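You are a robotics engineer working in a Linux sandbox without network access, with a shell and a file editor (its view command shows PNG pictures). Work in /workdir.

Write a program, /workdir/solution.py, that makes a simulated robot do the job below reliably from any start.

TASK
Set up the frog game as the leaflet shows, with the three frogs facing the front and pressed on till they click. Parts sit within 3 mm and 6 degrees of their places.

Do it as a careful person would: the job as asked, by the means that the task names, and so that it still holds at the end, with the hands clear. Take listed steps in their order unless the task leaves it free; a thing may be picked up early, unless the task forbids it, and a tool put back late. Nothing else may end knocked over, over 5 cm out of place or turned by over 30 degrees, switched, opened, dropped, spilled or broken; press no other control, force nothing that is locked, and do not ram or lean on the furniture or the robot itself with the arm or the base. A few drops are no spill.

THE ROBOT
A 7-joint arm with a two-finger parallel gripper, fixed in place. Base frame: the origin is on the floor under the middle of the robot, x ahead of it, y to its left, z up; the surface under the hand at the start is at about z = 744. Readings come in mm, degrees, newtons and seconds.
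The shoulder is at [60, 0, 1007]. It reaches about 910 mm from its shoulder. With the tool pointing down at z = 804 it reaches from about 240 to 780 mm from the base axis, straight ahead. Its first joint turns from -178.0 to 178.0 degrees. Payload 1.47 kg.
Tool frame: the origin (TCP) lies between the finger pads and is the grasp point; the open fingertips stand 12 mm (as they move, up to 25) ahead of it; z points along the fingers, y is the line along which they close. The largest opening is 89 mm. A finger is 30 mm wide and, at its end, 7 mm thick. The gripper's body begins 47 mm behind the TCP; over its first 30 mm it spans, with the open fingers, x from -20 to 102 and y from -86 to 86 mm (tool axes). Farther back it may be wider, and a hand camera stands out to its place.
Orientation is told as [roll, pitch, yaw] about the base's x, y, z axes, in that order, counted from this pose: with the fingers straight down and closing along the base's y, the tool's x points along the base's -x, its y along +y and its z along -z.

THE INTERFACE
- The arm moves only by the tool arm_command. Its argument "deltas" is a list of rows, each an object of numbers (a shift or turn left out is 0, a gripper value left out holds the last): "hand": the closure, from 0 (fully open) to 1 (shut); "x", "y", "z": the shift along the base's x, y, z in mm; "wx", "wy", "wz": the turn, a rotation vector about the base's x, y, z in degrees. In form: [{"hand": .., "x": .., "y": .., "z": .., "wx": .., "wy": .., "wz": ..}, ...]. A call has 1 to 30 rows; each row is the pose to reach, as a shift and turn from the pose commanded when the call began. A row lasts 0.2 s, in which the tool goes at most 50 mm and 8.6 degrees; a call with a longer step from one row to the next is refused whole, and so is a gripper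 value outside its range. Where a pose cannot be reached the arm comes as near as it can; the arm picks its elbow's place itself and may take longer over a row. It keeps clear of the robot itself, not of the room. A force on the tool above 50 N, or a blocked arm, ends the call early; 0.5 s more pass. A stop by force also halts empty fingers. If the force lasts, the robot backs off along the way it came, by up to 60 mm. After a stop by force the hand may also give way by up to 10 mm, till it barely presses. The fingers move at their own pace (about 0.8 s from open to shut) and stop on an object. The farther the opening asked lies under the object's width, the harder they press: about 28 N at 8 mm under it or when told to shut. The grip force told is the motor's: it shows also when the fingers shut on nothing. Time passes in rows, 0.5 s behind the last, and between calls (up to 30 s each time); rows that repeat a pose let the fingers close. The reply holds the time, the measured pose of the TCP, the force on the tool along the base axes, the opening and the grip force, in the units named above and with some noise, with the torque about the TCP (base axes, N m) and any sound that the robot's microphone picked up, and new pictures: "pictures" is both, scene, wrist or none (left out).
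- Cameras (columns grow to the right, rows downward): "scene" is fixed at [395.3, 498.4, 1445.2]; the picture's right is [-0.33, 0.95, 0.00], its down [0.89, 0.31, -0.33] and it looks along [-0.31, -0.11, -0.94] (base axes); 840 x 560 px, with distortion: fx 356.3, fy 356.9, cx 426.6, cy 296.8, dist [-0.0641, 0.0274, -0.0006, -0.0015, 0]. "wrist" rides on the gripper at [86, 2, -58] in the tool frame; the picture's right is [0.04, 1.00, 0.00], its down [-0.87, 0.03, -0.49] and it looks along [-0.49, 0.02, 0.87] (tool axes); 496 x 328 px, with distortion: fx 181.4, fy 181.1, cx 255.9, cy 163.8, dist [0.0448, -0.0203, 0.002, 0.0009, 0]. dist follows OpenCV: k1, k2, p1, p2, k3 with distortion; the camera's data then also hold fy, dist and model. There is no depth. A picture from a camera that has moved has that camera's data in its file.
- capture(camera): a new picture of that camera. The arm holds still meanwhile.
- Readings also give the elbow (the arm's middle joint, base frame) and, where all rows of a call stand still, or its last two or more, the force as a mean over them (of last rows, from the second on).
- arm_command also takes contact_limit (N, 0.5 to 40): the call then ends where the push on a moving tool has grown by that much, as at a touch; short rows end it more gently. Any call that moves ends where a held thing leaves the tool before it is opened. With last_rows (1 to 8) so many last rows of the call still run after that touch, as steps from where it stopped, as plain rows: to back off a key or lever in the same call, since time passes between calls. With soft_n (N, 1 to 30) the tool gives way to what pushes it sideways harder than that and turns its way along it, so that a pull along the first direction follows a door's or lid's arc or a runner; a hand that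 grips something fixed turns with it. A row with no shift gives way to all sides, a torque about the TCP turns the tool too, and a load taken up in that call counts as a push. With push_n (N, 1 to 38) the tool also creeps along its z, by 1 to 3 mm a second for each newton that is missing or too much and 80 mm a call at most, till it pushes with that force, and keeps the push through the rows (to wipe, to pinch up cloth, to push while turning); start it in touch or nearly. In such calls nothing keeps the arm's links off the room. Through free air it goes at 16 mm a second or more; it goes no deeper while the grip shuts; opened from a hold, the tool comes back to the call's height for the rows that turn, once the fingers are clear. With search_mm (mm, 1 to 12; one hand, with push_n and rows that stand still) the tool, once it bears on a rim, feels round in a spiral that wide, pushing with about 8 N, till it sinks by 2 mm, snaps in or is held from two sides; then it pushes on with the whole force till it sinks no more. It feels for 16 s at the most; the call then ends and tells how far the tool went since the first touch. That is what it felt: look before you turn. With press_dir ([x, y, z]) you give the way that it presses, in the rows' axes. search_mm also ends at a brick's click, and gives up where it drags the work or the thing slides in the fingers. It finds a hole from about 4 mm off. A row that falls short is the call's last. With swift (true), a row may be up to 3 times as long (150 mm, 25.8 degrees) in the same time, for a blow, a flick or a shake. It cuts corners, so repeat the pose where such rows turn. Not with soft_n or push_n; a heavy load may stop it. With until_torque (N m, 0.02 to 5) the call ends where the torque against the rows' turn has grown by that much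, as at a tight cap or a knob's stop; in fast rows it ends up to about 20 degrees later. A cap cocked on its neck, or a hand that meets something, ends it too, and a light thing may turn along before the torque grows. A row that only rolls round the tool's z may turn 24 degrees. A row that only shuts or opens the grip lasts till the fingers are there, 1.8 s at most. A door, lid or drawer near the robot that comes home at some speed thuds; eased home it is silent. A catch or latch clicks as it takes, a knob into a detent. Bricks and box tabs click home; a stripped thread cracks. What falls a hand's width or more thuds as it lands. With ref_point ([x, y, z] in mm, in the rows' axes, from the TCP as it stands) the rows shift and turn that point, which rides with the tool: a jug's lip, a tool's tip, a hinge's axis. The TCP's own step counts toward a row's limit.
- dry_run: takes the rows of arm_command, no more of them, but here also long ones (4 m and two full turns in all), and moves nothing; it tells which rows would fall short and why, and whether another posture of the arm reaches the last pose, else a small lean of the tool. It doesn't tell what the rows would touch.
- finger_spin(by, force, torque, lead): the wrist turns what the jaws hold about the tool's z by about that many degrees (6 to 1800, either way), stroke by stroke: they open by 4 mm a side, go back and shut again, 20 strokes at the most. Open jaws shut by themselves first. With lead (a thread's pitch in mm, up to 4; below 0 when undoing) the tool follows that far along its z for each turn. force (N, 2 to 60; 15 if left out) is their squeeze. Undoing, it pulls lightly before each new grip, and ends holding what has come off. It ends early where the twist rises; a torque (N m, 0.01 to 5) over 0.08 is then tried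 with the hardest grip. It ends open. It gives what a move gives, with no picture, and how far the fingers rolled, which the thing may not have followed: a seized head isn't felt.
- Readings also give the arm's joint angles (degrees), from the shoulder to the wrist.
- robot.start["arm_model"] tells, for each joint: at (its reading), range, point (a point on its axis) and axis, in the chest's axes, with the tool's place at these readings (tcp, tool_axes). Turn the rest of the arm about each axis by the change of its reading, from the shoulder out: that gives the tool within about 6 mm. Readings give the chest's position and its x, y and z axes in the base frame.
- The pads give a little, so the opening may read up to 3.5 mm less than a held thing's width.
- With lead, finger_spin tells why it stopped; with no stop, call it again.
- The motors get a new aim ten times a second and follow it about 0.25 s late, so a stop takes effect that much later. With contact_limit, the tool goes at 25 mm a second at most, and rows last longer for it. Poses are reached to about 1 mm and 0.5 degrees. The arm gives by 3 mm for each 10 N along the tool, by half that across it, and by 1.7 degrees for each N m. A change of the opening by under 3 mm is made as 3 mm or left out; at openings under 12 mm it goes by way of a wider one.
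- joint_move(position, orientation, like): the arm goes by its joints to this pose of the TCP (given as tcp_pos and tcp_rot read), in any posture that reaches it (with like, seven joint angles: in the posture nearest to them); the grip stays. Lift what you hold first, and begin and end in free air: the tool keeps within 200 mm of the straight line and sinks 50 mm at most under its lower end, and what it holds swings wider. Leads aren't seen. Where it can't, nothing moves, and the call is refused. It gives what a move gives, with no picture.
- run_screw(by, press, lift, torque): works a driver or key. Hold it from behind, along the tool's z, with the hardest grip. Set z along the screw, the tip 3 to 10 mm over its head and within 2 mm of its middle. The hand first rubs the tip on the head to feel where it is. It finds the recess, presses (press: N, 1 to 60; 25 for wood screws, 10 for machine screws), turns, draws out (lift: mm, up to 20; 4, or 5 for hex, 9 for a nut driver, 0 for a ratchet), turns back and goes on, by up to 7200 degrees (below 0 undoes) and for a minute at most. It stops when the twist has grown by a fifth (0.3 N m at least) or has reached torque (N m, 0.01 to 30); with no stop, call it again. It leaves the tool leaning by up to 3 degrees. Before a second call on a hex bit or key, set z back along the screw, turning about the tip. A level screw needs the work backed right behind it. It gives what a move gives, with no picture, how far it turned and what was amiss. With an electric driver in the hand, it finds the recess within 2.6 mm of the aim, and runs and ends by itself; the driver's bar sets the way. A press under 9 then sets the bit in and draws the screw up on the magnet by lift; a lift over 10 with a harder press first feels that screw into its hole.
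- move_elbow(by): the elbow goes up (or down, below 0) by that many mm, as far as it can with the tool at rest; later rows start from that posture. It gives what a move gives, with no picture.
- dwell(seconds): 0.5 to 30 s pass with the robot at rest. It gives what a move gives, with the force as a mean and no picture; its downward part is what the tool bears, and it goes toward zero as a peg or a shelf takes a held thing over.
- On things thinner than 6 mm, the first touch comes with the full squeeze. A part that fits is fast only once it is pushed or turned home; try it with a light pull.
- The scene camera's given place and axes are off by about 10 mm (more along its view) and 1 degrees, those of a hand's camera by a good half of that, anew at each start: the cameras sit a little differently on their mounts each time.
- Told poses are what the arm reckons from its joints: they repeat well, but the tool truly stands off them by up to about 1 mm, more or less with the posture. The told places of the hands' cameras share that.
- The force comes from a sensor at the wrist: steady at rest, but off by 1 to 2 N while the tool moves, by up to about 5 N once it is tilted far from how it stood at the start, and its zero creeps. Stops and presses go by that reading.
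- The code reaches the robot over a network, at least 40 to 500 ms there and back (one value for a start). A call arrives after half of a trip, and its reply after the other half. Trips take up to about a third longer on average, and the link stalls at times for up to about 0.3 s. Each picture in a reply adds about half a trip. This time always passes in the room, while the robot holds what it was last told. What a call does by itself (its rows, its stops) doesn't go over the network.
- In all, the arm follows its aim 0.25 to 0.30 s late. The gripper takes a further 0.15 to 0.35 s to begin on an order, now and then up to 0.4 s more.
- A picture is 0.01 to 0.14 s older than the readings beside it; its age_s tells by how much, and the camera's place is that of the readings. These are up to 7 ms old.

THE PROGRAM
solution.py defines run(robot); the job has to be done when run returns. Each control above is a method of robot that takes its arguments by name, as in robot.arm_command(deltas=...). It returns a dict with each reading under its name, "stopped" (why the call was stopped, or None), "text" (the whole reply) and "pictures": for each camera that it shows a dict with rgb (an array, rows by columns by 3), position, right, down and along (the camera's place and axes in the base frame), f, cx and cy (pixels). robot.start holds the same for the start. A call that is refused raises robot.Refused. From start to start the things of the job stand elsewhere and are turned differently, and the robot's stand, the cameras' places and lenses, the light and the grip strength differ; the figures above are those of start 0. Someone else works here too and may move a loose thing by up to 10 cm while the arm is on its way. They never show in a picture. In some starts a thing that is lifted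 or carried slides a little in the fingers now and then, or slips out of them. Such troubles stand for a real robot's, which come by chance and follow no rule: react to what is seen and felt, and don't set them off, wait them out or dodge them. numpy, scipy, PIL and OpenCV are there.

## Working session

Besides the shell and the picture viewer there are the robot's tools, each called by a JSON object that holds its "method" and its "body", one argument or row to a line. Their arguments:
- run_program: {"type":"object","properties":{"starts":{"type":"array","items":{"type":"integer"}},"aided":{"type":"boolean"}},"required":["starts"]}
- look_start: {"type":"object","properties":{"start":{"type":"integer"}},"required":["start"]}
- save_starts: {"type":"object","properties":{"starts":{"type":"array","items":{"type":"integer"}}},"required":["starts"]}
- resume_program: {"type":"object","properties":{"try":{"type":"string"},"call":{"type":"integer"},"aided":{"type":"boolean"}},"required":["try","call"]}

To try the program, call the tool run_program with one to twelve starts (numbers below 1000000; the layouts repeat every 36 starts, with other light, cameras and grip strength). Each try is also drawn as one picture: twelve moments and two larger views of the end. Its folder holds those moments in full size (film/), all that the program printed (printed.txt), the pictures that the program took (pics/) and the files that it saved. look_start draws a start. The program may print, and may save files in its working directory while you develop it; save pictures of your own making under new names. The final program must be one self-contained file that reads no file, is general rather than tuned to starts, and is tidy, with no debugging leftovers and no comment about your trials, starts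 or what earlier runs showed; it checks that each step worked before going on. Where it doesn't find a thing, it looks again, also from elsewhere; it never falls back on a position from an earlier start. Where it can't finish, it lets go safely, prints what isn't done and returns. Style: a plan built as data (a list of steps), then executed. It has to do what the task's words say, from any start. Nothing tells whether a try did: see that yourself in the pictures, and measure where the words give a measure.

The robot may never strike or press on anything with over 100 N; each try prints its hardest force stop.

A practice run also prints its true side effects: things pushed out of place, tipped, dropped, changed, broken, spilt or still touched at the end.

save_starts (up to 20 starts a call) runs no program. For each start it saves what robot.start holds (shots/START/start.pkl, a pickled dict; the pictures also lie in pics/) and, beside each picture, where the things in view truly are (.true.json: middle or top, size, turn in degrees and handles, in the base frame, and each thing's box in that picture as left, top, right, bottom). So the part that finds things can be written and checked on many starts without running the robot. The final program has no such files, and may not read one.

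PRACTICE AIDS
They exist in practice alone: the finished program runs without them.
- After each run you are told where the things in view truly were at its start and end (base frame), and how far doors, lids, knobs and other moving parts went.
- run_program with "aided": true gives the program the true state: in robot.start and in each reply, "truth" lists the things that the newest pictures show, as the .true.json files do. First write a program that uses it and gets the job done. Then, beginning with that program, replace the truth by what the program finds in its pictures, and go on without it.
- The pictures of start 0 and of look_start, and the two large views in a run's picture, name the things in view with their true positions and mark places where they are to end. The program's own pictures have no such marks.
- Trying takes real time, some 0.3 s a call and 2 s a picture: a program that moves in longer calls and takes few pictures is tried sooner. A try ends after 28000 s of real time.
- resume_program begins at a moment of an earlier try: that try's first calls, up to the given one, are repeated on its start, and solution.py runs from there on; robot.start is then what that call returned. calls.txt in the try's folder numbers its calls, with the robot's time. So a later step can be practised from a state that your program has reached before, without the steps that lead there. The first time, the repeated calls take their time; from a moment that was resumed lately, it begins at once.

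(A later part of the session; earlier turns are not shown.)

```bash
cd /workdir && cat src/50_scene.py src/60_planner.py
```

```text
# ---------------------------------------------------------------- what is on the table

SLACK = 5  # pegs, posts and slots set a part's place; one that is farther than this from its seat has not gone in


class Scene:
    """The table, the base and the things found so far."""

    def __init__(self, base, scale, views):
        self.scale = scale
        self.base = Thing(BASE.scaled(scale), base)
        self.things = [self.base]
        self.placed = {}   # the things that are in their places, by step
        self.vacated = []  # poses that parts are known to have left
        self.shapes = {step.shape: step.shape.scaled(scale) for step in PLAN}
        self.table = base[2, 3] - DECK * scale
        self.grid = ground_grid(np.r_[base[:2, 3], self.table], 760)

        def pixels_at(points):
            points = apply(base, points * scale)
            return np.vstack([sample(view.rgb, view.project(points)[None])[0, view.shows(points, self.base.solids)] for view in views])

        pixels = np.vstack([view.rgb[::3, ::3].reshape(-1, 3) for view in views])
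        pixels = pixels[pixels.max(1) < 250]
        white = np.median(pixels[pixels.min(1) >= np.percentile(pixels.min(1), 97)], axis=0)
        self.palette = Palette(white, pixels_at(patch((-210, 210, 40), (-140, 180, 30), -DECK)), pixels_at(patch((-130, 130, 20), (0, 90, 8), 0)))
        bare = cv2.morphologyEx(np.uint8(self.footprints(views) < 0), cv2.MORPH_OPEN, np.ones((7, 7)))
        self.top = cv2.fillConvexPoly(np.zeros_like(bare), cv2.convexHull(cv2.findNonZero(bare)), 1)
        self.inset = cv2.distanceTransform(self.top, cv2.DIST_L2, 5) * CELL
        for view in views:
            self.study(view)

    def footprints(self, views):
        """A map of the table's plane: -1 where some picture shows it bare, 1 where none does, 0 where none shows it."""
        seen = np.array([view.shows(self.grid, self.obstacles()) for view in views])
        bare = np.array([sample(self.palette.rate(view.rgb, "table", self.palette.distances), view.project(self.grid)) > 0.9 for view in views])
        return seen.any(0) - 2.0 * (seen & bare).any(0)

    def on_map(self, chart, points):
        return sample(chart, (points[..., :2] - self.grid[0, 0, :2]) / CELL)

    def study(self, view):
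        """Rates a picture's pixels for the things' colours against what lies behind them; pale ones only count over the table."""
        rays = view.rays()
        wood, trimmings = (silhouette(view, Thing(shape.scaled(self.scale), self.base.pose)) for shape in (BODY, TRIMMINGS))
        grounds = {"maple": sum((silhouette(view, thing) for thing in self.holders), 0 * wood), "wood": wood}
        rivals = set(self.palette.distances) - set(grounds)
        for colour in set(self.palette.distances) - {"table"}:
            view.evidence[colour] = self.palette.rate(view.rgb, colour, rivals)
            for ground, mask in grounds.items():
                np.copyto(view.evidence[colour], self.palette.rate(view.rgb, colour, rivals | {ground}), where=grown(mask, 2) > 0)
        for colour in ("gold", "pale"):
            view.evidence[colour] *= 1 - grown(trimmings, 1)
        view.evidence["pale"] *= view.enlarged(self.on_map(self.top, view.eye + rays * (self.table - view.eye[2]) / np.minimum(rays[..., 2:], -0.01)))

    def forget(self, thing):
        self.things.remove(thing)
        self.vacated.append(thing.pose)

    def others(self, *things):
        return [thing for thing in self.things if thing not in things]

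    def obstacles(self, *apart_from):
        return joined([thing.solids for thing in self.others(*apart_from)])

    @property
    def holders(self):
        return [thing for thing in self.things if thing.slots]

    @property
    def platforms(self):
        return [self.base] + self.holders

    def ground(self, points):
        """The height of the table, the base or the holder under each point."""
        return self.table + sum(np.ptp(thing.shape.blocks[0, :, 2]) * thing.is_under(points) for thing in self.platforms)

    def find_leaflet(self, views):
        """The leaflet stands behind the base and faces the robot."""
        footprints = self.footprints(views)
        pale = np.max([sample(view.evidence["pale"], view.project(self.grid)) * view.shows(self.grid) for view in views], axis=0)
        paper = np.where(footprints > 0, cv2.blur(pale * (footprints > 0), (21, 21)), footprints)
        _, foot = best_placement(self.grid, [paper], [[rect(0, 0, 420, 46)]], heading(self.base.centre) + np.arange(-150, -30, 3))
        shapes = [LEAFLET.scaled(k) for k in np.arange(0.95, 1.16, 0.02)]
        sighting = Sighting(LEAFLET, foot[:3, 3] + 30 * Z, views, self.things, 6)
        fits = [sighting.fit(Thing(shape, foot @ next(shape.resting())), stiffness=UPRIGHT) for shape in shapes]
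        return max(fits, key=lambda fit: sighting.support(fit[0])[1] + fit[1])[0]

    def find_holder(self, shape, contents, views):
        """Finds a holder by its footprint; what stands in its slots tells which way it is turned."""
        _, foot = best_placement(self.grid, [self.footprints(views) * self.top], [[rect(0, 0, *2 * shape.blocks[0, 1, :2])]], range(0, 180, 3))
        sighting = Sighting(shape, apply(foot, shape.centre), views, self.things, 6)
        fits = [max((sighting.fit(Thing(shape, foot @ pose(shift, turn(Z, yaw))), False, UPRIGHT, 6) for shift in patch((-8, 8, 3), (-8, 8, 3), 0)),
                    key=lambda fit: fit[1]) for yaw in (0, 90)]
        return max(fits, key=lambda fit: 2 * fit[1] + max(sighting.fit(Thing(contents, slot), False, KNOWN)[1] for slot in fit[0].slots))

    def spots(self, shape, views, heights):
        """Places on a map of heights where the pictures agree on the shape's colour, each with its area."""
        points = np.dstack([self.grid[..., :2], heights])
        evidence = [sample(unexplained(view, shape.colour, self.things), view.project(points)) for view in views]
        likely = (np.max(evidence, axis=0) > 0.5) & (self.inset > 8)
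        evidence = np.array([e[likely] * view.shows(points[likely], self.obstacles()) for e, view in zip(evidence, views)])
        likely[likely] = evidence.sum(0) > 0.3 + 0.35 * np.abs(evidence).sum(0)
        count, labels, stats, _ = cv2.connectedComponentsWithStats(cv2.morphologyEx(np.uint8(likely), cv2.MORPH_CLOSE, np.ones((3, 3))))
        areas = stats[:, cv2.CC_STAT_AREA] * CELL ** 2
        spots = []
        for label in sorted(range(1, count), key=lambda i: abs(np.log(areas[i] / shape.radius ** 2 / 1.8))):
            if areas[label] > 6 * shape.radius:
                blurred = cv2.GaussianBlur(np.float32(labels == label), (0, 0), 0.7 * shape.radius / CELL)
                spots.append((points[blurred > 0.95 * blurred.max()].mean(0), areas[label]))
        return spots[:6]

    def slots_for(self, shape):
        return [slot for thing in self.things if thing.shape.name == shape.holder for slot in thing.slots]

    def vacant(self, slot):
        return all(apart(slot, thing.pose)[0] > 12 for thing in self.things)

    def plausible(self, thing):
        """Whether a part in this pose would lie on something and not inside anything."""
        points, (centres, axes, halves) = apply(thing.pose, thing.shape.points), self.obstacles(thing)
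        depths = (halves - np.abs(np.einsum("pfi,fij->pfj", np.vstack([points, thing.centre])[:, None] - centres, axes))).min(-1)
        height = apply(thing.pose, thing.shape.corners)[:, 2].min() - self.table
        room = clearance(solids(thing.pose[None], thing.shape.blocks), (centres, axes, halves))[0]
        return depths.max() < 15 and points[:, 2].min() > self.table - 5 and min(height, room) < 6

    def hunt(self, shape, views, convincing, slot_credit=0):
        """Finds things of a shape that aren't known yet, with their ratings, the most convincing first."""
        places = [(slot, slot_credit * all(apart(slot, left)[0] > 12 for left in self.vacated)) for slot in self.slots_for(shape)]
        places += [(self.goal(step), -0.1) for step in PLAN if shape.holder and self.shapes[step.shape] is shape]
        found = []
        for place, credit in places:
            if self.vacant(place):
                guesses = [Thing(shape, place @ pose(rot=rot)) for rot in EITHER_WAY]
                thing, rating = Sighting(shape, guesses[0].centre, views, self.things).identify(guesses, 0.5, rough=False, stiffness=KNOWN, leeway=4)
                found.append((thing, rating + credit))
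        for guesswork, stiffness, doubt in ((self.at_rest, RESTING, 0), (self.askew, FREE, 0.12)):
            for spot, guesses in guesswork(shape, views):
                thing, rating = Sighting(shape, spot, views, self.things).identify(guesses, stiffness=stiffness)
                found.append((thing, rating * self.plausible(thing) - doubt))
            if any(rating > convincing for _, rating in found):
                break
        return sorted(found, key=lambda pair: -pair[1])

    def at_rest(self, shape, views):
        """Spots where a part may be, each with the ways it can lie on level ground."""
        rests = list(shape.resting())
        yaws = range(0, 360 if len(rests) > 1 else 360 // len(shape.likenesses), 15)
        for spot, _ in self.spots(shape, views, self.ground(self.grid) + min(apply(rest, shape.centre)[2] for rest in rests) + 3):
            yield spot, [Thing(shape, pose(np.r_[spot[:2], self.ground(spot)], turn(Z, yaw)) @ rest) for rest in rests for yaw in yaws]

    def askew(self, shape, views):
        """Spots at any height where a part may be, each with all the ways it can lie on or against other things."""
        ground, turns = self.ground(self.grid), list(Rotation.random(600, 0).as_matrix())
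        turns += [turn(Z, yaw) @ rest[:3, :3] for rest in shape.resting() for yaw in range(0, 360, 15)]
        spots = [spot for height in range(8, 150, 14) for spot in self.spots(shape, views, np.maximum(self.table + height, ground + 4))]
        for _ in range(3):
            if spots:
                spot, _ = max(spots, key=lambda pair: pair[1])
                spots = [pair for pair in spots if np.linalg.norm((pair[0] - spot)[:2]) > shape.radius]
                yield spot, [Thing(shape, pose(spot, rot) @ pose(-shape.centre)) for rot in turns]

    def loose(self, *shapes):
        return [thing for thing in self.others(*self.placed.values()) if thing.shape in shapes]

    def missing(self):
        """The shapes of the parts whose whereabouts are unknown, the largest first."""
        shapes = Counter(self.shapes[step.shape] for step in PLAN) - Counter(thing.shape for thing in self.things)
        return sorted(shapes.elements(), key=lambda shape: -shape.radius)

    def refit(self, thing, views):
        """The thing as the pictures show it close to its known pose, with a rating."""
        guesses, stiffness = [thing], KNOWN
        if thing.shape.spins and thing.centre[2] > self.base.centre[2] + 1.5 * thing.shape.raised:
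            guesses = [Thing(thing.shape, thing.pose @ pose(rot=turn(X, spin))) for spin in (-22.5, 0, 22.5, 45)]
            stiffness = in_axes_of(thing.pose, SPINNING)
        return Sighting(thing.shape, thing.centre, views, self.others(thing)).identify(guesses, 0.6, rough=False, stiffness=stiffness, leeway=4)

    def follow_up(self, thing, views, credit):
        """Brings a loose part's pose up to date, or forgets the part if the pictures don't show it."""
        seen, rating = self.refit(thing, views)
        found = [(seen, rating + credit)]
        self.forget(thing)
        convincing = 0.65 if len(thing.shape.rests) > 4 or thing.pose[2, 2] < 0.9 else 0.45
        if rating + credit < convincing:
            found += self.hunt(thing.shape, views, convincing)
        seen, rating = max(found, key=lambda pair: (pair[1] > 0.25, pair[1] - apart(pair[0].pose, thing.pose)[0] / 400))
        if rating <= 0.25:
            raise Trouble(f"the {thing.shape.name} is not where it was")
        thing.pose = seen.pose
        self.things.append(thing)

    def take_stock(self, views):
        """Forgets the things that are no longer where they were, and looks for all that are missing."""
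        for thing in self.others(self.base, *self.placed.values()):
            if self.refit(thing, views)[1] < 0.3:
                self.things.remove(thing)
        known = [thing.shape.name for thing in self.things]
        if LEAFLET.name not in known:
            self.things.append(self.find_leaflet(views))
        for shape, contents in ((BOARD_HOLDER, SIDE_BOARD), (ARCH_HOLDER, ARCH)):
            if shape.name not in known:
                self.things.append(self.find_holder(shape.scaled(self.scale), self.shapes[contents], views)[0])
        for view in views:
            self.study(view)
        for shape in self.missing():
            self.things += [thing for thing, rating in self.hunt(shape, views, 0.4, 0.2)[:1] if rating >= 0.2]

    def goal(self, step):
        return self.base.pose @ pose(step.place[:3, 3] * self.scale, step.place[:3, :3])

    def claim(self, step):
        """Tells whether a part is in the step's place, and counts it as placed from then on."""
        goal, limits = self.goal(step), (SLACK, 60 if step.shape.spins else 10)
        for thing, rot in itertools.product(self.loose(self.shapes[step.shape]), step.shape.likenesses):
            if step not in self.placed and np.all(np.less(apart(thing.pose @ pose(rot=rot), goal), limits)):
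                thing.pose, self.placed[step] = goal, thing
        return step in self.placed

    def track_base(self, views, *in_the_way):
        """Refits the base. If it has moved, the parts on it go along. Returns that move."""
        sighting = Sighting(self.base.shape, self.base.centre + 5 * Z, views, self.others(self.base) + list(in_the_way))
        seen, agreement = sighting.fit(self.base, False, UPRIGHT, 5)
        if agreement < 0.5:
            seen, agreement = sighting.fit(Thing(self.base.shape, find_base(views[-1], self.base.centre[2])), False, UPRIGHT, 14)
        if agreement < 0.5 or np.all(np.less(apart(seen.pose, self.base.pose), (1.5, 0.5))):
            return np.eye(4)
        change = pose(np.r_[seen.centre[:2], self.base.centre[2]], turn(Z, heading(seen.pose[:, 0]))) @ inverse(self.base.pose)
        for thing in [thing for thing in self.things if self.base.is_under(thing.centre)]:
            thing.pose = change @ thing.pose
        return change


# ---------------------------------------------------------------- ways, viewpoints and grips

HEADROOM = 68  # the hand travels at least this high, over any loose part


@dataclass(eq=False)
class Grip:
    pose: np.ndarray          # of the tool, in the part's frame
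    width: float
    gap: float                # the opening with which the fingers come and go
    cost: float
    scoop: np.ndarray = None  # where the tool starts if it has to tip the part up first

    def on(self, place):
        """Where the open hand goes for a part in that place."""
< truncated lines 249-260 >
... axis))
        along = np.cross(across, axis)
        if any(along @ up > -0.3 or abs(axis @ up) > 0.3 + makeshift for up, _ in floors):
            continue
        tips = middle + patch((-16, 16, 17), (-16, 30, 47), 0)[:, :2] @ [across, along]

        def beside(points, half_width, behind, ahead):
            offsets = points - tips[:, None]
            return (np.abs(offsets @ across) < half_width) & (offsets @ along > behind) & (offsets @ along < ahead)

        cover = np.prod([beside(points, 13.5, -35, -0.5).mean(1) for points in face.patches], axis=0) ** (1 / len(face.patches))
        cover -= 0.003 * np.abs((tips - middle) @ across) + 0.001 * np.abs((tips - middle) @ along - 12)
        cover[beside(bulk[np.abs((bulk - middle) @ axis) > width / 2 + 0.8], 18, -100, 2).any(1)] = 0
        cover[beside(bulk, 30, -200, -62).any(1)] = 0
        for up, height in floors:
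            corner = max(12.5 * abs(across @ up), 15.5 * abs(across @ up) + 3 * along @ up) + (width / 2 + 12) * abs(axis @ up)
            cover[tips @ up + height - corner < 2.5] = 0
        leanings = (0 * along, across, -across, -along)[:1 + 3 * makeshift] * int(cover.max() > 0.25)
        for i in {np.where(cover > 0.25, cover + 0.04 * tips @ leaning, -np.inf).argmax() for leaning in leanings}:
            tool = pose(tips[i] - along * fingertip(width - 2), np.transpose([across, axis, along]))
            found += [Grip(tool @ pose(rot=rot), width, width + spare, face.cost + 2 * (1 - cover[i]) + 6 / spare) for rot in EITHER_WAY for spare in (14, 7)]
    return found


def brims(shape):
    """Frames on a flat part's top edge, with z pointing out and y to either side."""
    x, z, slope = shape.brim
    return [pose((x, 0, z), turn(Y, -slope) @ rot) for rot in EITHER_WAY]


def scoops(shape):
    """Grips for a flat part whose top edge stands over a ledge: one finger goes under it at a slant and tips it up."""
    width, gap, depth, slant = shape.faces[0].width, 36, 15, 33
    tools = [pose((fingertip(gap) - depth) * Z, DOWN @ rot) for rot in EITHER_WAY]
    under = pose(-width / 2 * Y, turn(X, -slant)) @ pose((gap / 2 - 2.5) * Y)
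    return [Grip(brim @ tool, width, gap, 3, brim @ under @ tool) for brim in brims(shape) for tool in tools]


@dataclass
class Transfer:
    """One pick and place."""
    source: np.ndarray
    grip: Grip
    destination: np.ndarray
    final: bool
    cost: float

    def __lt__(self, other):
        return self.cost < other.cost


class Planner:
    def __init__(self, start):
        self.kinematics = Kinematics(start)
        self.floor = ROUGH_TABLE + 90
        self.scene = None

    def room(self, tools, joints, blocks, apart_from=(), held=None):
        """For each tool pose, how far the hand, the forearm and a held part stay from the things and from the floor."""
        pivots = self.kinematics.forward(joints)[1]
        forearm = pivots[:, 5:6] + (pivots[:, 3:4] - pivots[:, 5:6]) * np.array([[0], [0.25], [0.5]])
        parts = [solids(tools, blocks), (forearm, np.broadcast_to(np.eye(3), forearm.shape + (3,)), np.full(forearm.shape, 55.0))]
        parts += [solids(pose(-sag * Z) @ tools @ held.pose, held.shape.blocks) for sag in (0, 12)] if held else []
        moving = tuple(np.concatenate(column, axis=1) for column in zip(*parts))
        lowest = (moving[0][..., 2] - (np.abs(moving[1][..., 2, :]) * moving[2]).sum(-1)).min(1)
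        return clearance(moving, self.scene.obstacles(*apart_from)) if self.scene else np.full(len(tools), 30), lowest - self.floor

    def check(self, tools, blocks, held=None):
        """Joint angles, clearance and height for each tool pose; the clearance is far below zero where it is out of reach."""
        tools = np.array(tools)
        joints, reached = self.kinematics.solve(tools)
        room, height = self.room(tools, joints, blocks, held=held)
        return joints, np.where(reached, room, -99), height

    def exits(self, tool, posture, rise, blocks, held):
        """Ways from a pose, up to a corner and straight on into free air, as (length, corner, last pose, its joint angles)."""
        inward, corner = unit((self.kinematics.shoulder - tool[:3, 3]) * (1, 1, 0)), shifted(tool, rise * Z)
        needed = np.clip(self.check([tool], blocks, held)[1][0] - 0.5, -20, 8) - rise / 20
        ways = [between(tool, corner, 25, 90) + between(corner, shifted(corner, up * Z + back), 25, 90)
                for up in (0, 40, 90, 150, 220) for back in (0 * Z, 90 * inward, -70 * inward, -60 * tool[:3, 2])]
        results = (np.split(column, np.cumsum([len(way) for way in ways])) for column in self.check(np.concatenate(ways), blocks, held))
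        return [(apart(tool, way[-1])[0], corner, way[-1], joints[-1]) for way, joints, room, height in zip(ways, *results)
                if room.min() > needed and room[-1] > 18 and height[-1] > HEADROOM + 2 and np.abs(joints - posture)[:, 6].max() < 180]

    def route(self, start, joints_now, end, blocks, held):
        """The waypoints of a clear way out into free air and across by the joints, and those of the approach to the end."""
        (joints_then,), (reached,) = self.kinematics.solve([end])
        outs, ins = [(-1, start, start, joints_now)], []
        for rise in (0, 30, 60) * int(reached):
            outs += self.exits(start, joints_now, rise, blocks, held)
            ins += self.exits(end, joints_then, rise, blocks, held)
            for (_, *out, a), (_, corner, last, b) in sorted(itertools.product(outs, ins), key=lambda pair: pair[0][0] + pair[1][0]):
                joints = np.linspace(a, b, int(np.abs((b - a) / (1.5, 1.5, 3, 2, 5, 4, 7)).max()) + 2)
                tools = self.kinematics.forward(joints)[0]
                room, height = self.room(tools, joints, blocks, held=held)
                if room.min() > 16 and height.min() > HEADROOM:
                    return [*out, out[-1], *tools[2:-2:2], last], [corner, end]
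        raise NoWay("there is no clear way")

    def camera_pose(self, eye, azimuth, roll, tilt):
        """The tool pose that puts the hand camera at a point; without roll the camera is on the far side of the hand."""
        rot = turn(Z, azimuth + 180 + roll) @ turn(Y, tilt) @ DOWN
        return pose(eye - rot @ CAMERA, rot)

    def vantage(self, thing, joints_now, earlier, blocks):
        """A nearby tool pose with a clear view of a thing, from another side than the earlier views."""
        point, radius = thing.centre, thing.shape.radius
        azimuth, tools, distances = heading(point - self.kinematics.shoulder), [], []
        for roll, tilt, farther in itertools.product(range(-150, 151, 30), (-15, 5, 25, 45, 60), (0, 60, 130)):
            tool = self.camera_pose(point, azimuth, roll, tilt)
            tools.append(shifted(tool, tool[:3, :3] @ GAZE * -(150 + 0.6 * radius + farther)))
            distances.append(farther)
        joints, room, height = self.check(tools, blocks)
        costs = np.abs(joints - joints_now).max(1) / 120 + np.array(distances) / 80 + awkwardness(joints)
        costs[(room < 22) | (height < HEADROOM + 3)] = np.inf
        spread = disc(*point[:2], 0.8 * radius, point[2], 8)
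        for i in np.flatnonzero(np.isfinite(costs)):
            eye = apply(tools[i], CAMERA)
            costs[i] += 4 * hidden(eye, spread, self.scene.obstacles(thing)).mean()
            costs[i] -= 4 * min([np.linalg.norm(unit(eye - point) - unit(view.eye - point)) for view in earlier] + [0.75])
        if np.isinf(costs.min()):
            raise NoWay("there is no place to look from")
        return tools[costs.argmin()]

    def costs(self, thing, places, choices):
        """What each grip costs with the thing in each place: infinite where the hand can't come, go and lift."""
        out = np.full((len(places), len(choices)), np.inf)
        for column, grip in enumerate(choices):
            tools = np.array([grip.on(place) for place in places])
            blocks = hand_blocks(grip.gap, grip.width - 2 if grip.scoop is None else grip.gap)
            ways = np.array([[shifted(tool, shift) for shift in (0, -22 * tool[:3, 2], -45 * tool[:3, 2], 20 * Z, 45 * Z)] for tool in tools])
            joints, reached = self.kinematics.solve(ways.reshape(-1, 4, 4))
            fine = reached.reshape(-1, 5).all(1)
            if fine.any():
                joints = joints.reshape(-1, 5, 7)[fine]
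                room, height = (column.reshape(-1, 5).min(1) for column in self.room(
                    ways[fine].reshape(-1, 4, 4), joints.reshape(-1, 7), blocks, [thing]))
                lean = np.degrees(np.arccos(np.clip(-tools[fine, 2, 2], -1, 1)))
                cost = (lean / 50) ** 2 + 0.5 * (lean > 5) + 2 / np.maximum(room, 0.5) + awkwardness(joints[:, 0])
                out[fine, column] = np.where((room > 1) & (height > 1), cost, np.inf)
        return out

    def free_spots(self, thing, count):
        """Places on the table with room around them, in easy reach and not far from the thing."""
        scene = self.scene
        points = scene.grid[::5, ::5][scene.inset[::5, ::5] > 45 + thing.shape.radius]
        reach = np.linalg.norm((points - self.kinematics.shoulder)[:, :2], axis=1)
        probes = solids(np.array([pose(point) for point in points]), np.array([[(0, 0, 0), (0, 0, 10.0)]]))
        worth = clearance(probes, scene.obstacles(thing), 80 + thing.shape.radius)
        worth = np.where(worth > thing.shape.radius + 20, worth, -np.inf)
        worth -= np.maximum(np.abs(reach - 520) - 110, 0) + 0.08 * np.linalg.norm(points - thing.centre, axis=1)
        while count and np.isfinite(worth.max()):
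            spot, count = points[worth.argmax()], count - 1
            worth[np.linalg.norm(points - spot, axis=1) < 110] = -np.inf
            yield spot

    def ledges(self, thing):
        """Free poses in which a flat part lies on a holder or the base, with its top edge standing over the side."""
        shape = thing.shape
        brim = max(brims(shape), key=lambda frame: (thing.pose @ frame)[2, 1])
        for platform, yaw, aside in itertools.product(self.scene.platforms, np.arange(0, 360, 22.5), range(-125, 126, 25)):
            x, y, top = platform.shape.blocks[0, 1]
            surface = patch((-x, x, 60), (-y, y, 60), 0) @ turn(Z, yaw)
            rim = surface[np.abs(surface[:, 0] - aside) < 16, 1].min(initial=999) - 13 - shape.radius / 20
            place = platform.pose @ pose(rot=turn(Z, yaw)) @ pose((aside, rim, top + shape.faces[0].width / 2), turn(X, 90)) @ inverse(brim)
            if (platform.is_under(apply(place, shape.centre) + disc(0, 0, 4 + shape.radius / 16)).all()
                    and clearance(solids(place[None], shape.blocks), self.scene.obstacles(thing, platform))[0] > 8):
                yield place

    def stops(self, thing):
        """Poses in which a part can be set down for a new grip."""
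        shape, up = thing.shape, thing.pose[2, :3]
        if not shape.holder:
            stances = [rest for rest in shape.resting() if rest[2, :3] @ (Z + up) > 0.93 + up[2]]
            return [pose(spot, turn(Z, yaw)) @ stance for spot in self.free_spots(thing, 3) for stance in stances for yaw in range(0, 360, 30)]
        berths = [slot for i, slot in enumerate(self.scene.slots_for(shape)) if i in shape.berths and self.scene.vacant(slot)]
        return [slot @ pose(rot=rot) for slot in berths for rot in EITHER_WAY] + (list(self.ledges(thing)) if up[2] < 0.9 else [])

    def cheapest(self, thing, goals, choices, stops):
        """The first move of the cheapest way to one of the goals with these grips and stops."""
        if not choices:
            return Transfer(None, None, None, False, np.inf)
        sources = thing.shape.alike(thing.pose)
        first, taking = np.split(self.costs(thing, sources + goals + stops, choices), [len(sources)])
        giving = np.where(np.outer([place[2, 2] < 0.9 for place in goals + stops], [grip.scoop is not None for grip in choices]), np.inf, taking)
        giving[:len(goals)] += [10 * (1 + grip.pose[2, 2]) + 100 * abs(grip.pose[2, 1]) for grip in choices]
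        handling = np.array([grip.cost for grip in choices]) + 1
        to_go = np.r_[np.zeros(len(goals)), np.full(len(stops), np.inf)]
        for _ in range(3):
            by_grip = handling + (giving + to_go[:, None]).min(0)
            to_go[len(goals):] = (taking + by_grip).min(1)[len(goals):]
        source, grip = np.unravel_index((first + by_grip).argmin(), first.shape)
        end = (giving[:, grip] + to_go).argmin()
        return Transfer(sources[source], choices[grip], (goals + stops)[end], end < len(goals), first[source, grip] + by_grip[grip])

    def floor_of(self, thing):
        """Which way is up for a part, and how high its origin is over what it lies on."""
        lowest = apply(thing.pose, thing.shape.points)[:, 2].min()
        return thing.pose[2, :3], thing.pose[2, 3] - np.clip(lowest + 2, self.scene.table, self.scene.ground(thing.centre))

    def transfer(self, thing, goal, may_regrip=True):
        """The next move of a part: straight to the goal, else by way of a new grip, else with makeshift grips."""
        shape = thing.shape
        lying, upright = self.floor_of(thing), (Z, 0 if shape.holder else shape.raised)
        for regrip, makeshift, good_enough in ((False, False, 6), (True, False, np.inf), (True, True, np.inf))[:1 + 2 * may_regrip]:
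            choices = grips(shape, [lying, upright], makeshift)
            if regrip and thing.pose[2, 2] < 0.98:
                choices += grips(shape, [lying], makeshift) + grips(shape, [upright]) + (scoops(shape) if shape.holder and thing.pose[2, 2] < 0.9 else [])
            best = self.cheapest(thing, shape.alike(goal), choices, self.stops(thing) if regrip else [])
            if best.cost < good_enough:
                break
        return best

    def aside(self, thing):
        """The move that sets a part down on a free spot; a board or an arch is tipped, so that it sinks onto its face."""
        shape, rot, (up, height) = thing.shape, thing.pose[:3, :3], self.floor_of(thing)
        stances = [pose(height * Z, rot)]
        if shape.holder:
            tipped = [turn(unit(np.cross(Z, rot[:, 1])), angle) @ rot for angle in (-40, 40)]
            stances = [pose(-(shape.corners @ rot[2]).min() * Z, rot) for rot in tipped if abs(rot[2, 1]) > 0.4]
        goals = [pose(spot, turn(Z, yaw)) @ shifted(stance, apply(stance, shape.centre) * (-1, -1, 0))
                 for spot in self.free_spots(thing, 2) for stance in stances for yaw in range(0, 360, 45)]
        return self.cheapest(thing, goals, grips(shape, [(up, height)], True), [])


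def awkwardness(joints):
    """A cost for an elbow near the camera mast, a stretched arm, a straight wrist and joints near their ends."""
    return (np.maximum((joints[:, [0, 3, 5]] - (88, 45, 30)) / (12, -25, -20), 0) ** 2).sum(1) + ((joints[:, [4, 6]] / 158) ** 8).sum(1)
```

```bash
cd /workdir && cat src/70_game.py src/80_plan.py src/90_run.py
```

```text
# ---------------------------------------------------------------- looking and handling

class Game:
    """The robot at work on the game."""

    def __init__(self, robot):
        self.robot, self.arm, self.planner = robot, Arm(robot), Planner(robot.start)
        self.mount = np.eye(4)  # how the hand camera sits against its told pose
        self.scene = None
        self.part = None        # the part that was picked up last
        self.held = None        # how it sits in the tool frame, while it is in the fingers
        self.origin = None      # the transfer with which it was picked up
        self.surveys = 0

    def look(self):
        view = View(self.robot.capture(camera="wrist")["pictures"]["wrist"], self.arm.pose, self.arm.gap, self.mount)
        if self.scene:
            self.scene.study(view)
        return view

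    def go(self, target, gap=None):
        """Travels to a pose; near other things it feels its way."""
        gaps = self.arm.gap, gap or self.arm.gap
        way, approach = self.planner.route(self.arm.aim, self.arm.joints, target, hand_blocks(max(gaps), min(gaps)), self.held)
        self.arm.move(way, gap=gap)
        if apart(way[-1], target)[0] > 1:
            self.arm.move(approach, contact_limit=7)

    def tour(self, stations):
        """Pictures from those of the camera's (azimuth, distance, height, tilt) stations that can be reached."""
        for azimuth, distance, height, tilt in stations:
            eye = self.planner.kinematics.shoulder * (1, 1, 0) + turn(Z, azimuth) @ (distance, 0, ROUGH_TABLE + height)
            with suppress(NoWay):
                self.go(self.planner.camera_pose(eye, azimuth, 0, tilt), OPEN)
                yield self.look()

    def inspect(self, thing, count, earlier=()):
        """Makes up a number of close pictures of a thing from different sides."""
        views = list(earlier)
        while len(views) < count:
            self.go(self.planner.vantage(thing, self.arm.joints, views, hand_blocks(self.arm.gap)))
            views.append(self.look())
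        return views

    def get_bearings(self):
        """Finds the base, calibrates the camera on it and surveys the table."""
        shoulder, overview = self.planner.kinematics.shoulder, []
        azimuths = sorted(range(-95, 130, 35), key=lambda azimuth: abs(azimuth - heading(self.arm.pose[:3, 3] - shoulder)))
        for view in self.tour((azimuth, distance, 400, tilt) for distance, tilt in ((500, 20), (560, 30)) for azimuth in azimuths):
            overview.append(view)
            views = [view]
            base, scale, mount, agreement = calibrate(views, find_base(view, ROUGH_TABLE + DECK), 0.96, np.eye(4))
            for roll, tilt, distance in ((0, 30, 260), (65, 10, 230), (140, 30, 240), (0, 0, 220), (-65, 40, 250), (-140, 10, 230)):
                if agreement < 0.55:
                    break
                tool = self.planner.camera_pose(base[:3, 3], heading(base[:3, 3] - shoulder), roll, tilt)
                with suppress(NoWay):
                    self.go(tool @ pose(-distance * GAZE))
                    views.append(self.look())
                    base, scale, mount, agreement = calibrate(views, base, scale, mount)
            if agreement > 0.55 and len(views) > 3:
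                self.mount, views = mount, overview[:-1] + views
                for earlier in views:
                    earlier.camera = earlier.told @ mount
                views += self.circuit(base)
                self.planner.scene = self.scene = Scene(base, scale, views)
                self.planner.floor = self.scene.table
                return self.scene.take_stock(views)
        raise Trouble("the game's base is not to be seen")

    def circuit(self, base):
        """Pictures of the table around the base, from other stations each time."""
        middle, rise = heading(base[:3, 3] - self.planner.kinematics.shoulder) + 11 * np.sin(2 * self.surveys), 25 * (self.surveys % 3)
        self.surveys += 1
        return list(self.tour([(middle + side, 490, 290 + rise, 5) for side in (35, 10, -15, -40, -65)]
                              + [(middle + side, 660, 300 + rise, 22) for side in (-58, -38, -18, 5, 35)]))

    def survey(self, *lost):
        views = self.circuit(self.scene.base.pose) + self.inspect(self.scene.base, 3)
        self.scene.things = self.scene.others(*lost)
        self.scene.track_base(views)
        self.scene.take_stock(views)

    def locate(self, thing, views=(), credit=0):
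        """Looks closely at a loose part from two sides, and follows it if it has moved. `credit` speaks for its known pose."""
        for _ in range(3):
            expected = thing.centre
            views = self.inspect(thing, 2, views)
            if self.scene.base.is_under(expected):
                self.scene.track_base(views)
            self.scene.follow_up(thing, views, credit)
            if np.linalg.norm(thing.centre - expected) < 40:
                return
            views, credit = (), 0

    def pick(self, thing, transfer):
        """Takes a last look, grips the part and lifts it clear."""
        grip, name = transfer.grip, thing.shape.name
        if np.isinf(transfer.cost):
            raise Trouble(f"the fingers can't get at the {name}")
        tool = grip.on(transfer.source)
        self.go(tool @ pose(-45 * Z), grip.gap)
        seen, rating = self.scene.refit(thing, [self.look()])
        if rating < 0.2 or np.linalg.norm(seen.centre - thing.centre) > 3.5:
            raise Trouble(f"the {name} has moved")
        self.arm.move([tool], within=(0.9, 0.6), contact_limit=4)
        if grip.scoop is not None:
            tool = shifted(tool, 24 * Z + 4 * tool[:3, 2] * (1, 1, 0))
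            self.arm.follow([tool], pace=5)
        self.arm.set_gap(grip.width - 12)
        gap = self.arm.gap
        if abs(gap - grip.width) > 4.5:
            self.release(grip.gap)
            raise Trouble(f"the fingers did not get hold of the {name}")
        self.scene.forget(thing)
        self.part, self.held, self.origin = thing, Thing(thing.shape, inverse(grip.pose)), transfer
        self.arm.move([shifted(tool, (2 * thing.shape.raised + 20) * Z)], contact_limit=9)
        if abs(self.arm.gap - gap) > 3:
            raise Trouble(f"the {name} has slid in the fingers")

    def check_hold(self, view):
        """Sees how the part sits in the fingers by now. Tells whether that is clear."""
        shape, tool, pads = self.held.shape, view.tool, pose(15 * Z)
        part = Thing(shape, tool @ self.held.pose)
        sighting = Sighting(shape, part.centre, [view], self.scene.things)
        stiffness = in_axes_of(tool, GRIPPED)
        seen, agreement = sighting.fit(part, False, stiffness, 2)
        if agreement < 0.5:
            poses = (shifted(tool @ pads @ pose(rot=turn(Y, angle)) @ inverse(pads) @ self.held.pose, -sag * Z)
                     for sag in (0, 7, 14, 21) for angle in (-32, -16, 0, 16, 32))
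            fits = [sighting.fit(Thing(shape, where), False, stiffness, 6) for where in poses]
            seen, agreement = max((fit for fit in fits if fit[1] > agreement + 0.17), default=(seen, agreement),
                                  key=lambda fit: fit[1] - sum(apart(fit[0].pose, part.pose)) / 150)
        if agreement > 0.5 and (np.linalg.norm(seen.centre - part.centre) > 2 or apart(seen.pose, part.pose)[1] > 1 + 50 / shape.radius):
            self.held.pose = inverse(tool) @ seen.pose
        return agreement > 0.4

    def feel_hold(self, place):
        """Stands the held part on its tabs beside the slots, to feel how far it hangs from the fingers."""
        arm = self.arm
        stands = [place @ pose((0, aside, TAB * self.scene.scale)) for aside in (-7, 7)]
        stand = stands[self.planner.check([where @ inverse(self.held.pose) for where in stands], hand_blocks(arm.gap))[1].argmax()]
        tool = stand @ inverse(self.held.pose)
        arm.move([shifted(tool, 20 * Z)], contact_limit=5)
        if not arm.follow([shifted(tool, -10 * Z)], pace=3, contact_limit=4):
            raise Trouble(f"the {self.held.shape.name} does not touch down")
        tool = shifted(tool, (arm.pose - tool)[2, 3] * Z)
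        self.held.pose = inverse(tool) @ stand
        arm.move([shifted(tool, 5 * Z)])

    def put(self, place, travel=None):
        """Lowers the held part into a place, feeling for the opening if need be, and lets go."""
        arm, shape = self.arm, self.held.shape
        tabbed = bool(shape.holder) and place[2, 2] > 0.9
        travel = travel or TAB * tabbed
        for _ in range(4):
            hover = shifted(place @ inverse(self.held.pose), (travel + 30) * Z)
            self.go(hover)
            view = self.look()
            if not self.check_hold(view) and travel and not tabbed:
                raise Trouble(f"the {shape.name} has shifted in the fingers")
            if self.scene.base.is_under(place[:3, 3]):
                place = self.scene.track_base([view], Thing(shape, view.tool @ self.held.pose)) @ place
            if np.any(np.greater(apart(hover, shifted(place @ inverse(self.held.pose), (travel + 30) * Z)), (8, 6))):
                continue
            if tabbed:
                self.feel_hold(place)
            tool = place @ inverse(self.held.pose)
            if travel:
                arm.move([shifted(tool, (travel + 5) * Z)], within=(0.6, 0.4), contact_limit=5)
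            arm.follow([shifted(tool, -4 * Z)], pace=2.5, contact_limit=3.5)
            if SLACK < (arm.pose - tool)[2, 3] < travel - 4:
                arm.follow([shifted(tool, -4 * Z)], pace=2.5, contact_limit=5)
            if travel and (arm.pose - tool)[2, 3] > SLACK:
                arm.follow([arm.aim], rest=2, push_n=8, search_mm=6, press_dir=[0, 0, -1])
            if not travel or (arm.pose - tool)[2, 3] < SLACK:
                return self.let_go(place)
            arm.follow([shifted(tool, ((arm.pose - tool)[2, 3] + 1) * Z)], pace=4)
            arm.move([shifted(tool, (travel + 20) * Z)], contact_limit=9)
        raise Trouble(f"the {shape.name} does not go in")

    def let_go(self, place):
        self.part.pose, self.held = place, None
        self.scene.things.append(self.part)
        self.release(self.origin.grip.gap)

    def release(self, gap):
        self.arm.set_gap(gap)
        self.arm.follow([self.arm.aim @ pose(-45 * Z)], pace=12)

    def reach_for(self, thing, choices):
        """Brings the open fingers round a part that is in its place, with the handiest of some grips, and returns that."""
        costs = self.planner.costs(thing, [thing.pose], choices)[0] + [grip.cost for grip in choices]
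        if np.isinf(costs.min()):
            raise Trouble(f"the fingers can't get at the {thing.shape.name}")
        grip = choices[costs.argmin()]
        tool = thing.pose @ grip.pose
        self.go(tool @ pose(-45 * Z), grip.gap)
        self.arm.follow([tool], contact_limit=4)
        if apart(self.arm.pose, tool)[0] > SLACK:
            raise Trouble(f"the fingers don't go over the {thing.shape.name}")
        return grip

    def press(self, frog):
        """Holds a frog by its body, with the fingertips on its hind legs, and bears down till it clicks."""
        arm, shape = self.arm, frog.shape
        if arm.clicked_at(frog.centre):
            return
        width = 0.65 * shape.faces[0].width
        tcp = (0, 2, shape.saddle + 2 + fingertip(width))
        grip = self.reach_for(frog, [Grip(pose(tcp, turn(Z, yaw) @ DOWN), width, width + 14, 0) for yaw in (90, -90)])
        arm.set_gap(0)
        tool, unloaded = frog.pose @ grip.pose, arm.force[2]
        for _ in range(18):
            if arm.clicked_at(frog.centre) or arm.force[2] - unloaded > 38:
                break
            if arm.follow([shifted(arm.aim, arm.force * (0.6, 0.6, 0) - 3 * Z)], rest=2):
                break
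        arm.follow([shifted(tool, (arm.pose - tool)[2, 3] * Z)], pace=8)
        self.release(grip.gap)
        if not arm.clicked_at(frog.centre):
            raise Trouble(f"the {shape.name} did not click")

    def level(self, wheel):
        """Closes the fingers on the wheel's vanes to set them as the leaflet shows.

        The axle can roll by some degrees in its notches, so it is set against one wall, turned by half of that play.
        """
        choices = grips(replace(wheel.shape, faces=wheel.shape.faces[:1]), [(Z, (wheel.centre - self.scene.base.centre)[2])])
        for side in (1, -1, 1, -1):
            grip = self.reach_for(wheel, [replace(grip, pose=twist(side * np.array([0, 1.3, 0, -4.3, 0, 0])) @ grip.pose) for grip in choices])
            self.arm.set_gap(grip.width - 3)
            self.release(grip.gap)
            seen, _ = self.scene.refit(wheel, self.inspect(wheel, 2, [self.look()]))
            if abs(wrap(4 * rotvec((inverse(wheel.pose) @ seen.pose)[:3, :3])[0])) / 4 < 5.5:
                return

    def make_room(self, thing):
        """Lays down a board or an arch that stands on the wrong edge, or else sets one of the part's nearest neighbours aside."""
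        distances = {other: np.linalg.norm(other.centre - thing.centre) for other in self.scene.loose(*self.scene.shapes.values())}
        near = [other for other in sorted(distances, key=distances.get)[1:] if distances[other] < 75 + thing.shape.radius and not other.shape.holder]
        for other in [thing] * bool(thing.shape.holder and max(abs(thing.pose[2, 1]), thing.pose[2, 2]) < 0.9) + near:
            if np.isfinite(self.planner.aside(other).cost):
                self.locate(other)
                transfer = self.planner.aside(other)
                self.pick(other, transfer)
                self.put(transfer.destination)
                return self.locate(other)
        raise Trouble(f"the fingers can't get at the {thing.shape.name}")

    def bring(self, step):
        """Takes the handiest of the step's parts to its place, setting it down for a new grip where needed."""
        shape = self.scene.shapes[step.shape]
        if shape in self.scene.missing():
            self.survey()
        if self.scene.claim(step):
            return
        if not self.scene.loose(shape):
            raise Trouble(f"no {shape.name} is to be seen")
        in_the_way = {thing: bool(self.scene.base.is_under(thing.centre)) for thing in self.scene.loose(shape)}
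        thing = min(in_the_way, key=lambda part: self.planner.transfer(part, self.scene.goal(step), in_the_way[part]).cost - 100 * in_the_way[part])
        self.locate(thing)
        for _ in range(5):
            transfer = self.planner.transfer(thing, self.scene.goal(step))
            if np.isinf(transfer.cost):
                self.make_room(thing)
                self.locate(thing)
                continue
            self.pick(thing, transfer)
            self.put(transfer.destination, step.travel * transfer.final)
            self.locate(thing, [self.look()], credit=0.15 * transfer.final)
            if self.scene.claim(step):
                return
        raise Trouble(f"the {shape.name} does not come to sit in its place")

    def perform(self, step):
        if not self.scene.claim(step):
            self.bring(step)
        if step.finish:
            step.finish(self, self.scene.placed[step])

    def recover(self, trouble):
        """Frees the hand after a mishap: a part goes back where it came from, and one that has slipped out is looked for."""
        arm = self.arm
        if not self.held:
            return arm.follow([arm.aim @ pose(-40 * Z)], contact_limit=10)
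        if not isinstance(trouble, Dropped):
            with suppress(Dropped):
                return self.put_back()
        last = arm.pose @ self.held.pose
        self.let_go(shifted(last, (self.scene.ground(last[:3, 3]) + self.part.shape.raised - last[2, 3]) * Z))
        self.survey(self.part)

    def put_back(self):
        """Returns the held part to where it came from or, failing that, sets it down right below."""
        try:
            self.put(self.origin.source)
        except Dropped:
            raise
        except Trouble:
            self.arm.follow([shifted(self.arm.aim, (self.scene.table - self.arm.aim[2, 3]) * Z)], contact_limit=4)
            self.let_go(self.arm.pose @ self.held.pose)

    def review(self):
        """Looks over the game from three sides, and closely at doubtful parts. Returns the steps whose parts have left their places."""
        scene, undone = self.scene, []
        views = self.inspect(scene.base, 3)
        scene.track_base(views)
        for step, thing in list(scene.placed.items()):
            covered = hidden(thing.centre + 300 * Z, thing.centre[None], scene.obstacles(thing))[0]
            if not covered and not self.arm.clicked_at(thing.centre) and scene.refit(thing, views)[1] < 0.3:
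                del scene.placed[step]
                with suppress(Trouble):
                    self.locate(thing, credit=0.15)
                undone += [] if scene.claim(step) else [step]
        return undone

    def withdraw(self):
        """Takes the hand high above the table."""
        azimuth = heading(self.arm.pose[:3, 3] - self.planner.kinematics.shoulder)
        next(self.tour((azimuth + side, 480, 400, 10) for side in (0, -25, 25, -50, 50)), None)


# ---------------------------------------------------------------- the plan

@dataclass(eq=False)
class Step:
    stage: int             # its number on the leaflet; within a stage the order is free
    title: str
    shape: Shape
    place: np.ndarray      # on the base
    travel: float          # how far the part slides down into its place
    finish: object = None  # what is done to the part once it is there


PLAN = [
    Step(2, "green frog on the left", SMALL_FROG, pose((*PEGS[0], 0)), 10, Game.press),
    Step(2, "green frog on the right", SMALL_FROG, pose((*PEGS[2], 0)), 10, Game.press),
    Step(2, "gold frog in the middle", LARGE_FROG, pose((*PEGS[1], 0)), 10, Game.press),
    Step(3, "paddle wheel in its cradle", WHEEL, pose((0, -40, 26.5)), 12, Game.level),
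    Step(4, "arch on the left", ARCH, pose((-75, -25, 0)), TAB),
    Step(4, "arch on the right", ARCH, pose((75, -25, 0)), TAB),
    Step(5, "lower gold ring on the left post", GOLD_RING, pose((*POSTS[0], 0)), 36),
    Step(5, "lower silver ring on the right post", SILVER_RING, pose((*POSTS[1], 0)), 36),
    Step(5, "upper gold ring on the left post", GOLD_RING, pose((*POSTS[0], 10)), 26),
    Step(5, "upper silver ring on the right post", SILVER_RING, pose((*POSTS[1], 10)), 26),
    Step(6, "back board", BACK_BOARD, pose((0, 102, 0)), TAB),
    Step(7, "side board on the left", SIDE_BOARD, pose((-146, 10, 0), turn(Z, 90)), TAB),
    Step(7, "side board on the right", SIDE_BOARD, pose((146, 10, 0), turn(Z, 90)), TAB),
]

ATTEMPTS = 4


def attempt(game, step):
    """Tries a step a few times. Tells whether it is done."""
    for _ in range(ATTEMPTS):
        try:
            game.perform(step)
            return True
        except Trouble as trouble:
            print(f"{step.title}: {trouble}")
            with suppress(Trouble):
                game.recover(trouble)
    return False


def execute(game, plan):
    """Works through the steps, coming back to a failed one before the next stage or layer. Returns those that are not done."""
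    undone = []
    for _, steps in itertools.groupby(plan, lambda step: (step.stage, step.place[2, 3])):
        failed = [step for step in steps if not attempt(game, step)]
        undone += [step for step in failed if not attempt(game, step)]
    return undone


def run(robot):
    game, undone = Game(robot), PLAN
    try:
        game.get_bearings()
        undone = execute(game, PLAN)
        undone += execute(game, game.review())
    except Trouble as trouble:
        print(trouble)
    with suppress(Trouble):
        game.withdraw()
    print("Not done: " + ", ".join(step.title for step in undone) if undone else "The game is set up.")
```

```bash
cd /workdir && sed -n 12,32p src/60_planner.py; cat dev/t_lost.py; grep -n "def why" -A28 dev/lib.py; grep -n "def chain" -A25 dev/lib.py; cat dev/drops.py; tail -n 30 solution.py | head -20
```

```text
    scoop: np.ndarray = None  # where the tool starts if it has to tip the part up first

    def on(self, place):
        """Where the open hand goes for a part in that place."""
        return place @ (self.pose if self.scoop is None or place[2, 2] > 0.9 else self.scoop)


def grips(shape, floors, makeshift=False):
    """The best grip from each direction that keeps the fingertips over some floors, given as (up, height of the origin).

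    Makeshift grips may also be slanted, shallow or off to one side.
    """
    found, bulk = [], np.vstack([shape.points] + [box(*shape.blocks[0])] * bool(shape.holder))
    for face, angle in itertools.product(shape.faces, range(-180, 180, 15)):
        axis, width, middle = face.axis, face.width, np.vstack(face.patches).mean(0)
        across = turn(axis, angle) @ unit(np.cross(np.eye(3)[np.abs(axis).argmin()], axis))
        along = np.cross(across, axis)
        if any(along @ up > -0.3 or abs(axis @ up) > 0.3 + makeshift for up, _ in floors):
            continue
        tips = middle + patch((-16, 16, 17), (-16, 30, 47), 0)[:, :2] @ [across, along]

# python3 -m dev.t_lost 019/112:89 ... : hunts for what is missing at these stock events
from dev.lib import *
ims=[]
for a in sys.argv[1:]:
    r,n=a.split(':'); R=Rec(r); e=R.of('stock',int(n))[0]; sc,V=R.at(e); T=[t for v in V for t in v.truth if 'centre' in t]
    sc.things=[t for t in sc.things if not t.shape.faces or err(t,T)=='?' or float(err(t,T).split()[0][1:])<8]
    for v in V: sc.study(v)
    for S in set(sc.missing()):
        t0=time.time(); F=sc.hunt(S,V,.4); print(a,S.name,'%ds'%(time.time()-t0),'true',{(*np.round(t['centre']).tolist(),t.get('tilt',0)) for t in T if KEY[S.name] in t['name']})
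        for t,q in F[:2]: print('    %.2f'%q,t.centre.round(),err(t,T))
        if F: sc.things.append(F[0][0]); print('   ',chain(R.P,F[0][0])); sc.things.pop()
        if F: ims+=[draw(v,[F[0][0]],2,50) for v in (list(Sighting(S,F[0][0].centre,V,sc.things).evidence)+V)[:2]]
ims+=[0*ims[0]]*(-len(ims)%6); cv2.imwrite('v/a.png',np.vstack([np.hstack(ims[i:i+6]) for i in range(0,len(ims),6)]))
70:def why(P,t,G):
71-    sc=P.scene
72-    for g in G:
73-        tool=g.on(t.pose); q,ok=P.kinematics.solve([tool]); B=hand_blocks(g.gap,g.width-2); s='   %d r%d %s %s'%(ok[0],np.hypot(tool[0,3]-60,tool[1,3]),g.pose[:3,3].round(),tool[:3,2].round(1))
74-        for o in sc.others(t):
75-            c=np.array([clearance(solids(tool[None],B[i:i+1]),o.solids)[0] for i in range(len(B))])
76-            if c.min()<2: s+=' %s b%d %.0f'%(o.shape.name,c.argmin(),c.min())
77-        print(s)
59:def chain(P,t):
60-    sc=P.scene; st=[s for s in PLAN if sc.shapes[s.shape] is t.shape and s not in sc.placed][0]; s=''; t0=time.time(); p0=t.pose
61-    for _ in range(5):
62-        tr=P.transfer(t,sc.goal(st)); s+=' %.0f'%tr.cost
63-        if np.isinf(tr.cost):
64-            if t.shape.holder and abs(t.pose[2,1])<.9: s+=' aside %.0f'%P.aside(t).cost
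65-            break
66-        ln=lambda T:np.degrees(np.arccos(min(1,-tr.grip.on(T)[2,2])))
67-        s+='xyz'[np.abs(tr.grip.pose[:3,1]).argmax()]+'S'*(tr.grip.scoop is not None)+'(%.0f>%.0f)'%(ln(tr.source),ln(tr.destination))+check_route(P,t,tr); t.pose=tr.destination
68-        if tr.final: break
69-    t.pose=p0; return s+' (%ds)'%(time.time()-t0)
70-def why(P,t,G):
71-    sc=P.scene
72-    for g in G:
73-        tool=g.on(t.pose); q,ok=P.kinematics.solve([tool]); B=hand_blocks(g.gap,g.width-2); s='   %d r%d %s %s'%(ok[0],np.hypot(tool[0,3]-60,tool[1,3]),g.pose[:3,3].round(),tool[:3,2].round(1))
74-        for o in sc.others(t):
75-            c=np.array([clearance(solids(tool[None],B[i:i+1]),o.solids)[0] for i in range(len(B))])
76-            if c.min()<2: s+=' %s b%d %.0f'%(o.shape.name,c.argmin(),c.min())
77-        print(s)
# forced drops for testing recovery (dev only)
DROP=Counter(DROP)
@hook(Game,'go')
def _(f,g,target,*a):
    if g.held and DROP[g.held.shape.name]>0 and g.origin.final:
        DROP[g.held.shape.name]-=1
        rng=np.random.default_rng(int(_R.start['pictures']['wrist']['rgb'].sum())+len(_R.log))
        way,app=g.planner.route(g.arm.aim,g.arm.joints,target,hand_blocks(g.arm.gap),g.held)
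        P=[g.arm.aim]
        for p in way+app: P+=between(P[-1],p,20,8) if sum(apart(P[-1],p))>1 else []
        k=rng.integers(1,len(P)); g.arm.follow(P[:k+1]); g.arm.set_gap(g.arm.gap+10); g.arm.follow([g.arm.aim]); D('FORCED DROP',g.held.shape.name,k,len(P))
        raise Dropped('forced')
    return f(target,*a)
        return call
KEY={'green frog':'green frog','gold frog':'gold frog','paddle wheel':'wheel','arch':'white arch','gold ring':'gold thr','silver ring':'silver thr','back board':'back board','side board':'side board','arch holder':'arch holder','leaflet':'leaflet','board holder':'board holder','base':'game base'}
def terr(thing,T=None):
    P=apply(thing.pose,thing.shape.corners if thing.shape.holder else thing.shape.points); c=[t for t in T or _R.truth if KEY[thing.shape.name] in t['name'] and 'centre' in t]
    if not c: return ''
    t=min(c,key=lambda t:np.linalg.norm(t['centre']-thing.centre)); R=turn(Z,t['yaw']); Q=P@R; m=R@(Q.min(0)+Q.max(0))/2
    per=360//len(thing.shape.likenesses); tilt=np.degrees(np.arccos(np.clip(thing.pose[2,2],-1,1)))
    return '<err %s top%.1f y%.1f t%.0f/%d>'%(m[:2]-t['centre'][:2],P[:,2].max()-t['foot_top_z'][1],(heading(thing.pose[:,0])-t['yaw']+per/2)%per-per/2 if tilt<45 and per>20 else 0,tilt,t.get('tilt',0))
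def six(a,b):
    d=inverse(a)@b; return np.r_[d[:3,3],rotvec(d[:3,:3])]
def brief(t): return '%s %s yaw%.0f up%s'%(t.shape.name,t.centre.round(),heading(t.pose[:,0]),t.pose[2,:3] if t.pose[2,2]<.98 else '')
def hook(cls,name):
    def deco(f):
        if hasattr(cls,name):
            orig=getattr(cls,name); setattr(cls,name,lambda s,*a,**k:f(functools.partial(orig,s),s,*a,**k))
    return deco
EV=[]
def pack(t): return (t.shape.name,t.shape.radius,t.pose.copy())
def event(kind,sc,views=(),**k): EV.append(dict(kind=kind,n=len(_R.log),views=[v.n for v in views],things=[pack(t) for t in sc.things],**k))
exec(HOOKS)
```

```bash
cd /workdir && time python3 -m dev.t_lost 019/112:85 019/123:172 2>&1 | tail -20
```

```text
019/112:85 arch 1s true {(440.0, 228.0, 773.0, 0), (359.0, 334.0, 767.0, 176)}
    0.72 [359. 335. 760.] d0.9 y0 t180/176
    0.14 [395. 225. 779.] d45.4 y1 t0/0
     inf aside inf (22s)
019/123:172 arch 0s true {(474.0, 58.0, 767.0, 173), (464.0, 327.0, 821.0, 0)}
    0.67 [475.  59. 761.] d1.7 y0 t180/173
    0.15 [ 468. -132.  780.] d189.7 y-61 t0/173
     inf aside inf (26s)
019/123:172 back board 0s true {(589.0, 261.0, 853.0, 0)}
    0.42 [589. 261. 856.] d0.3 y-0 t0/0
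    0.19 [590. 262. 869.] d1.0 y0 t1/0
     2y(0>0) (0s)
real	1m12.999s
user	1m15.561s
sys	0m0.587s
```

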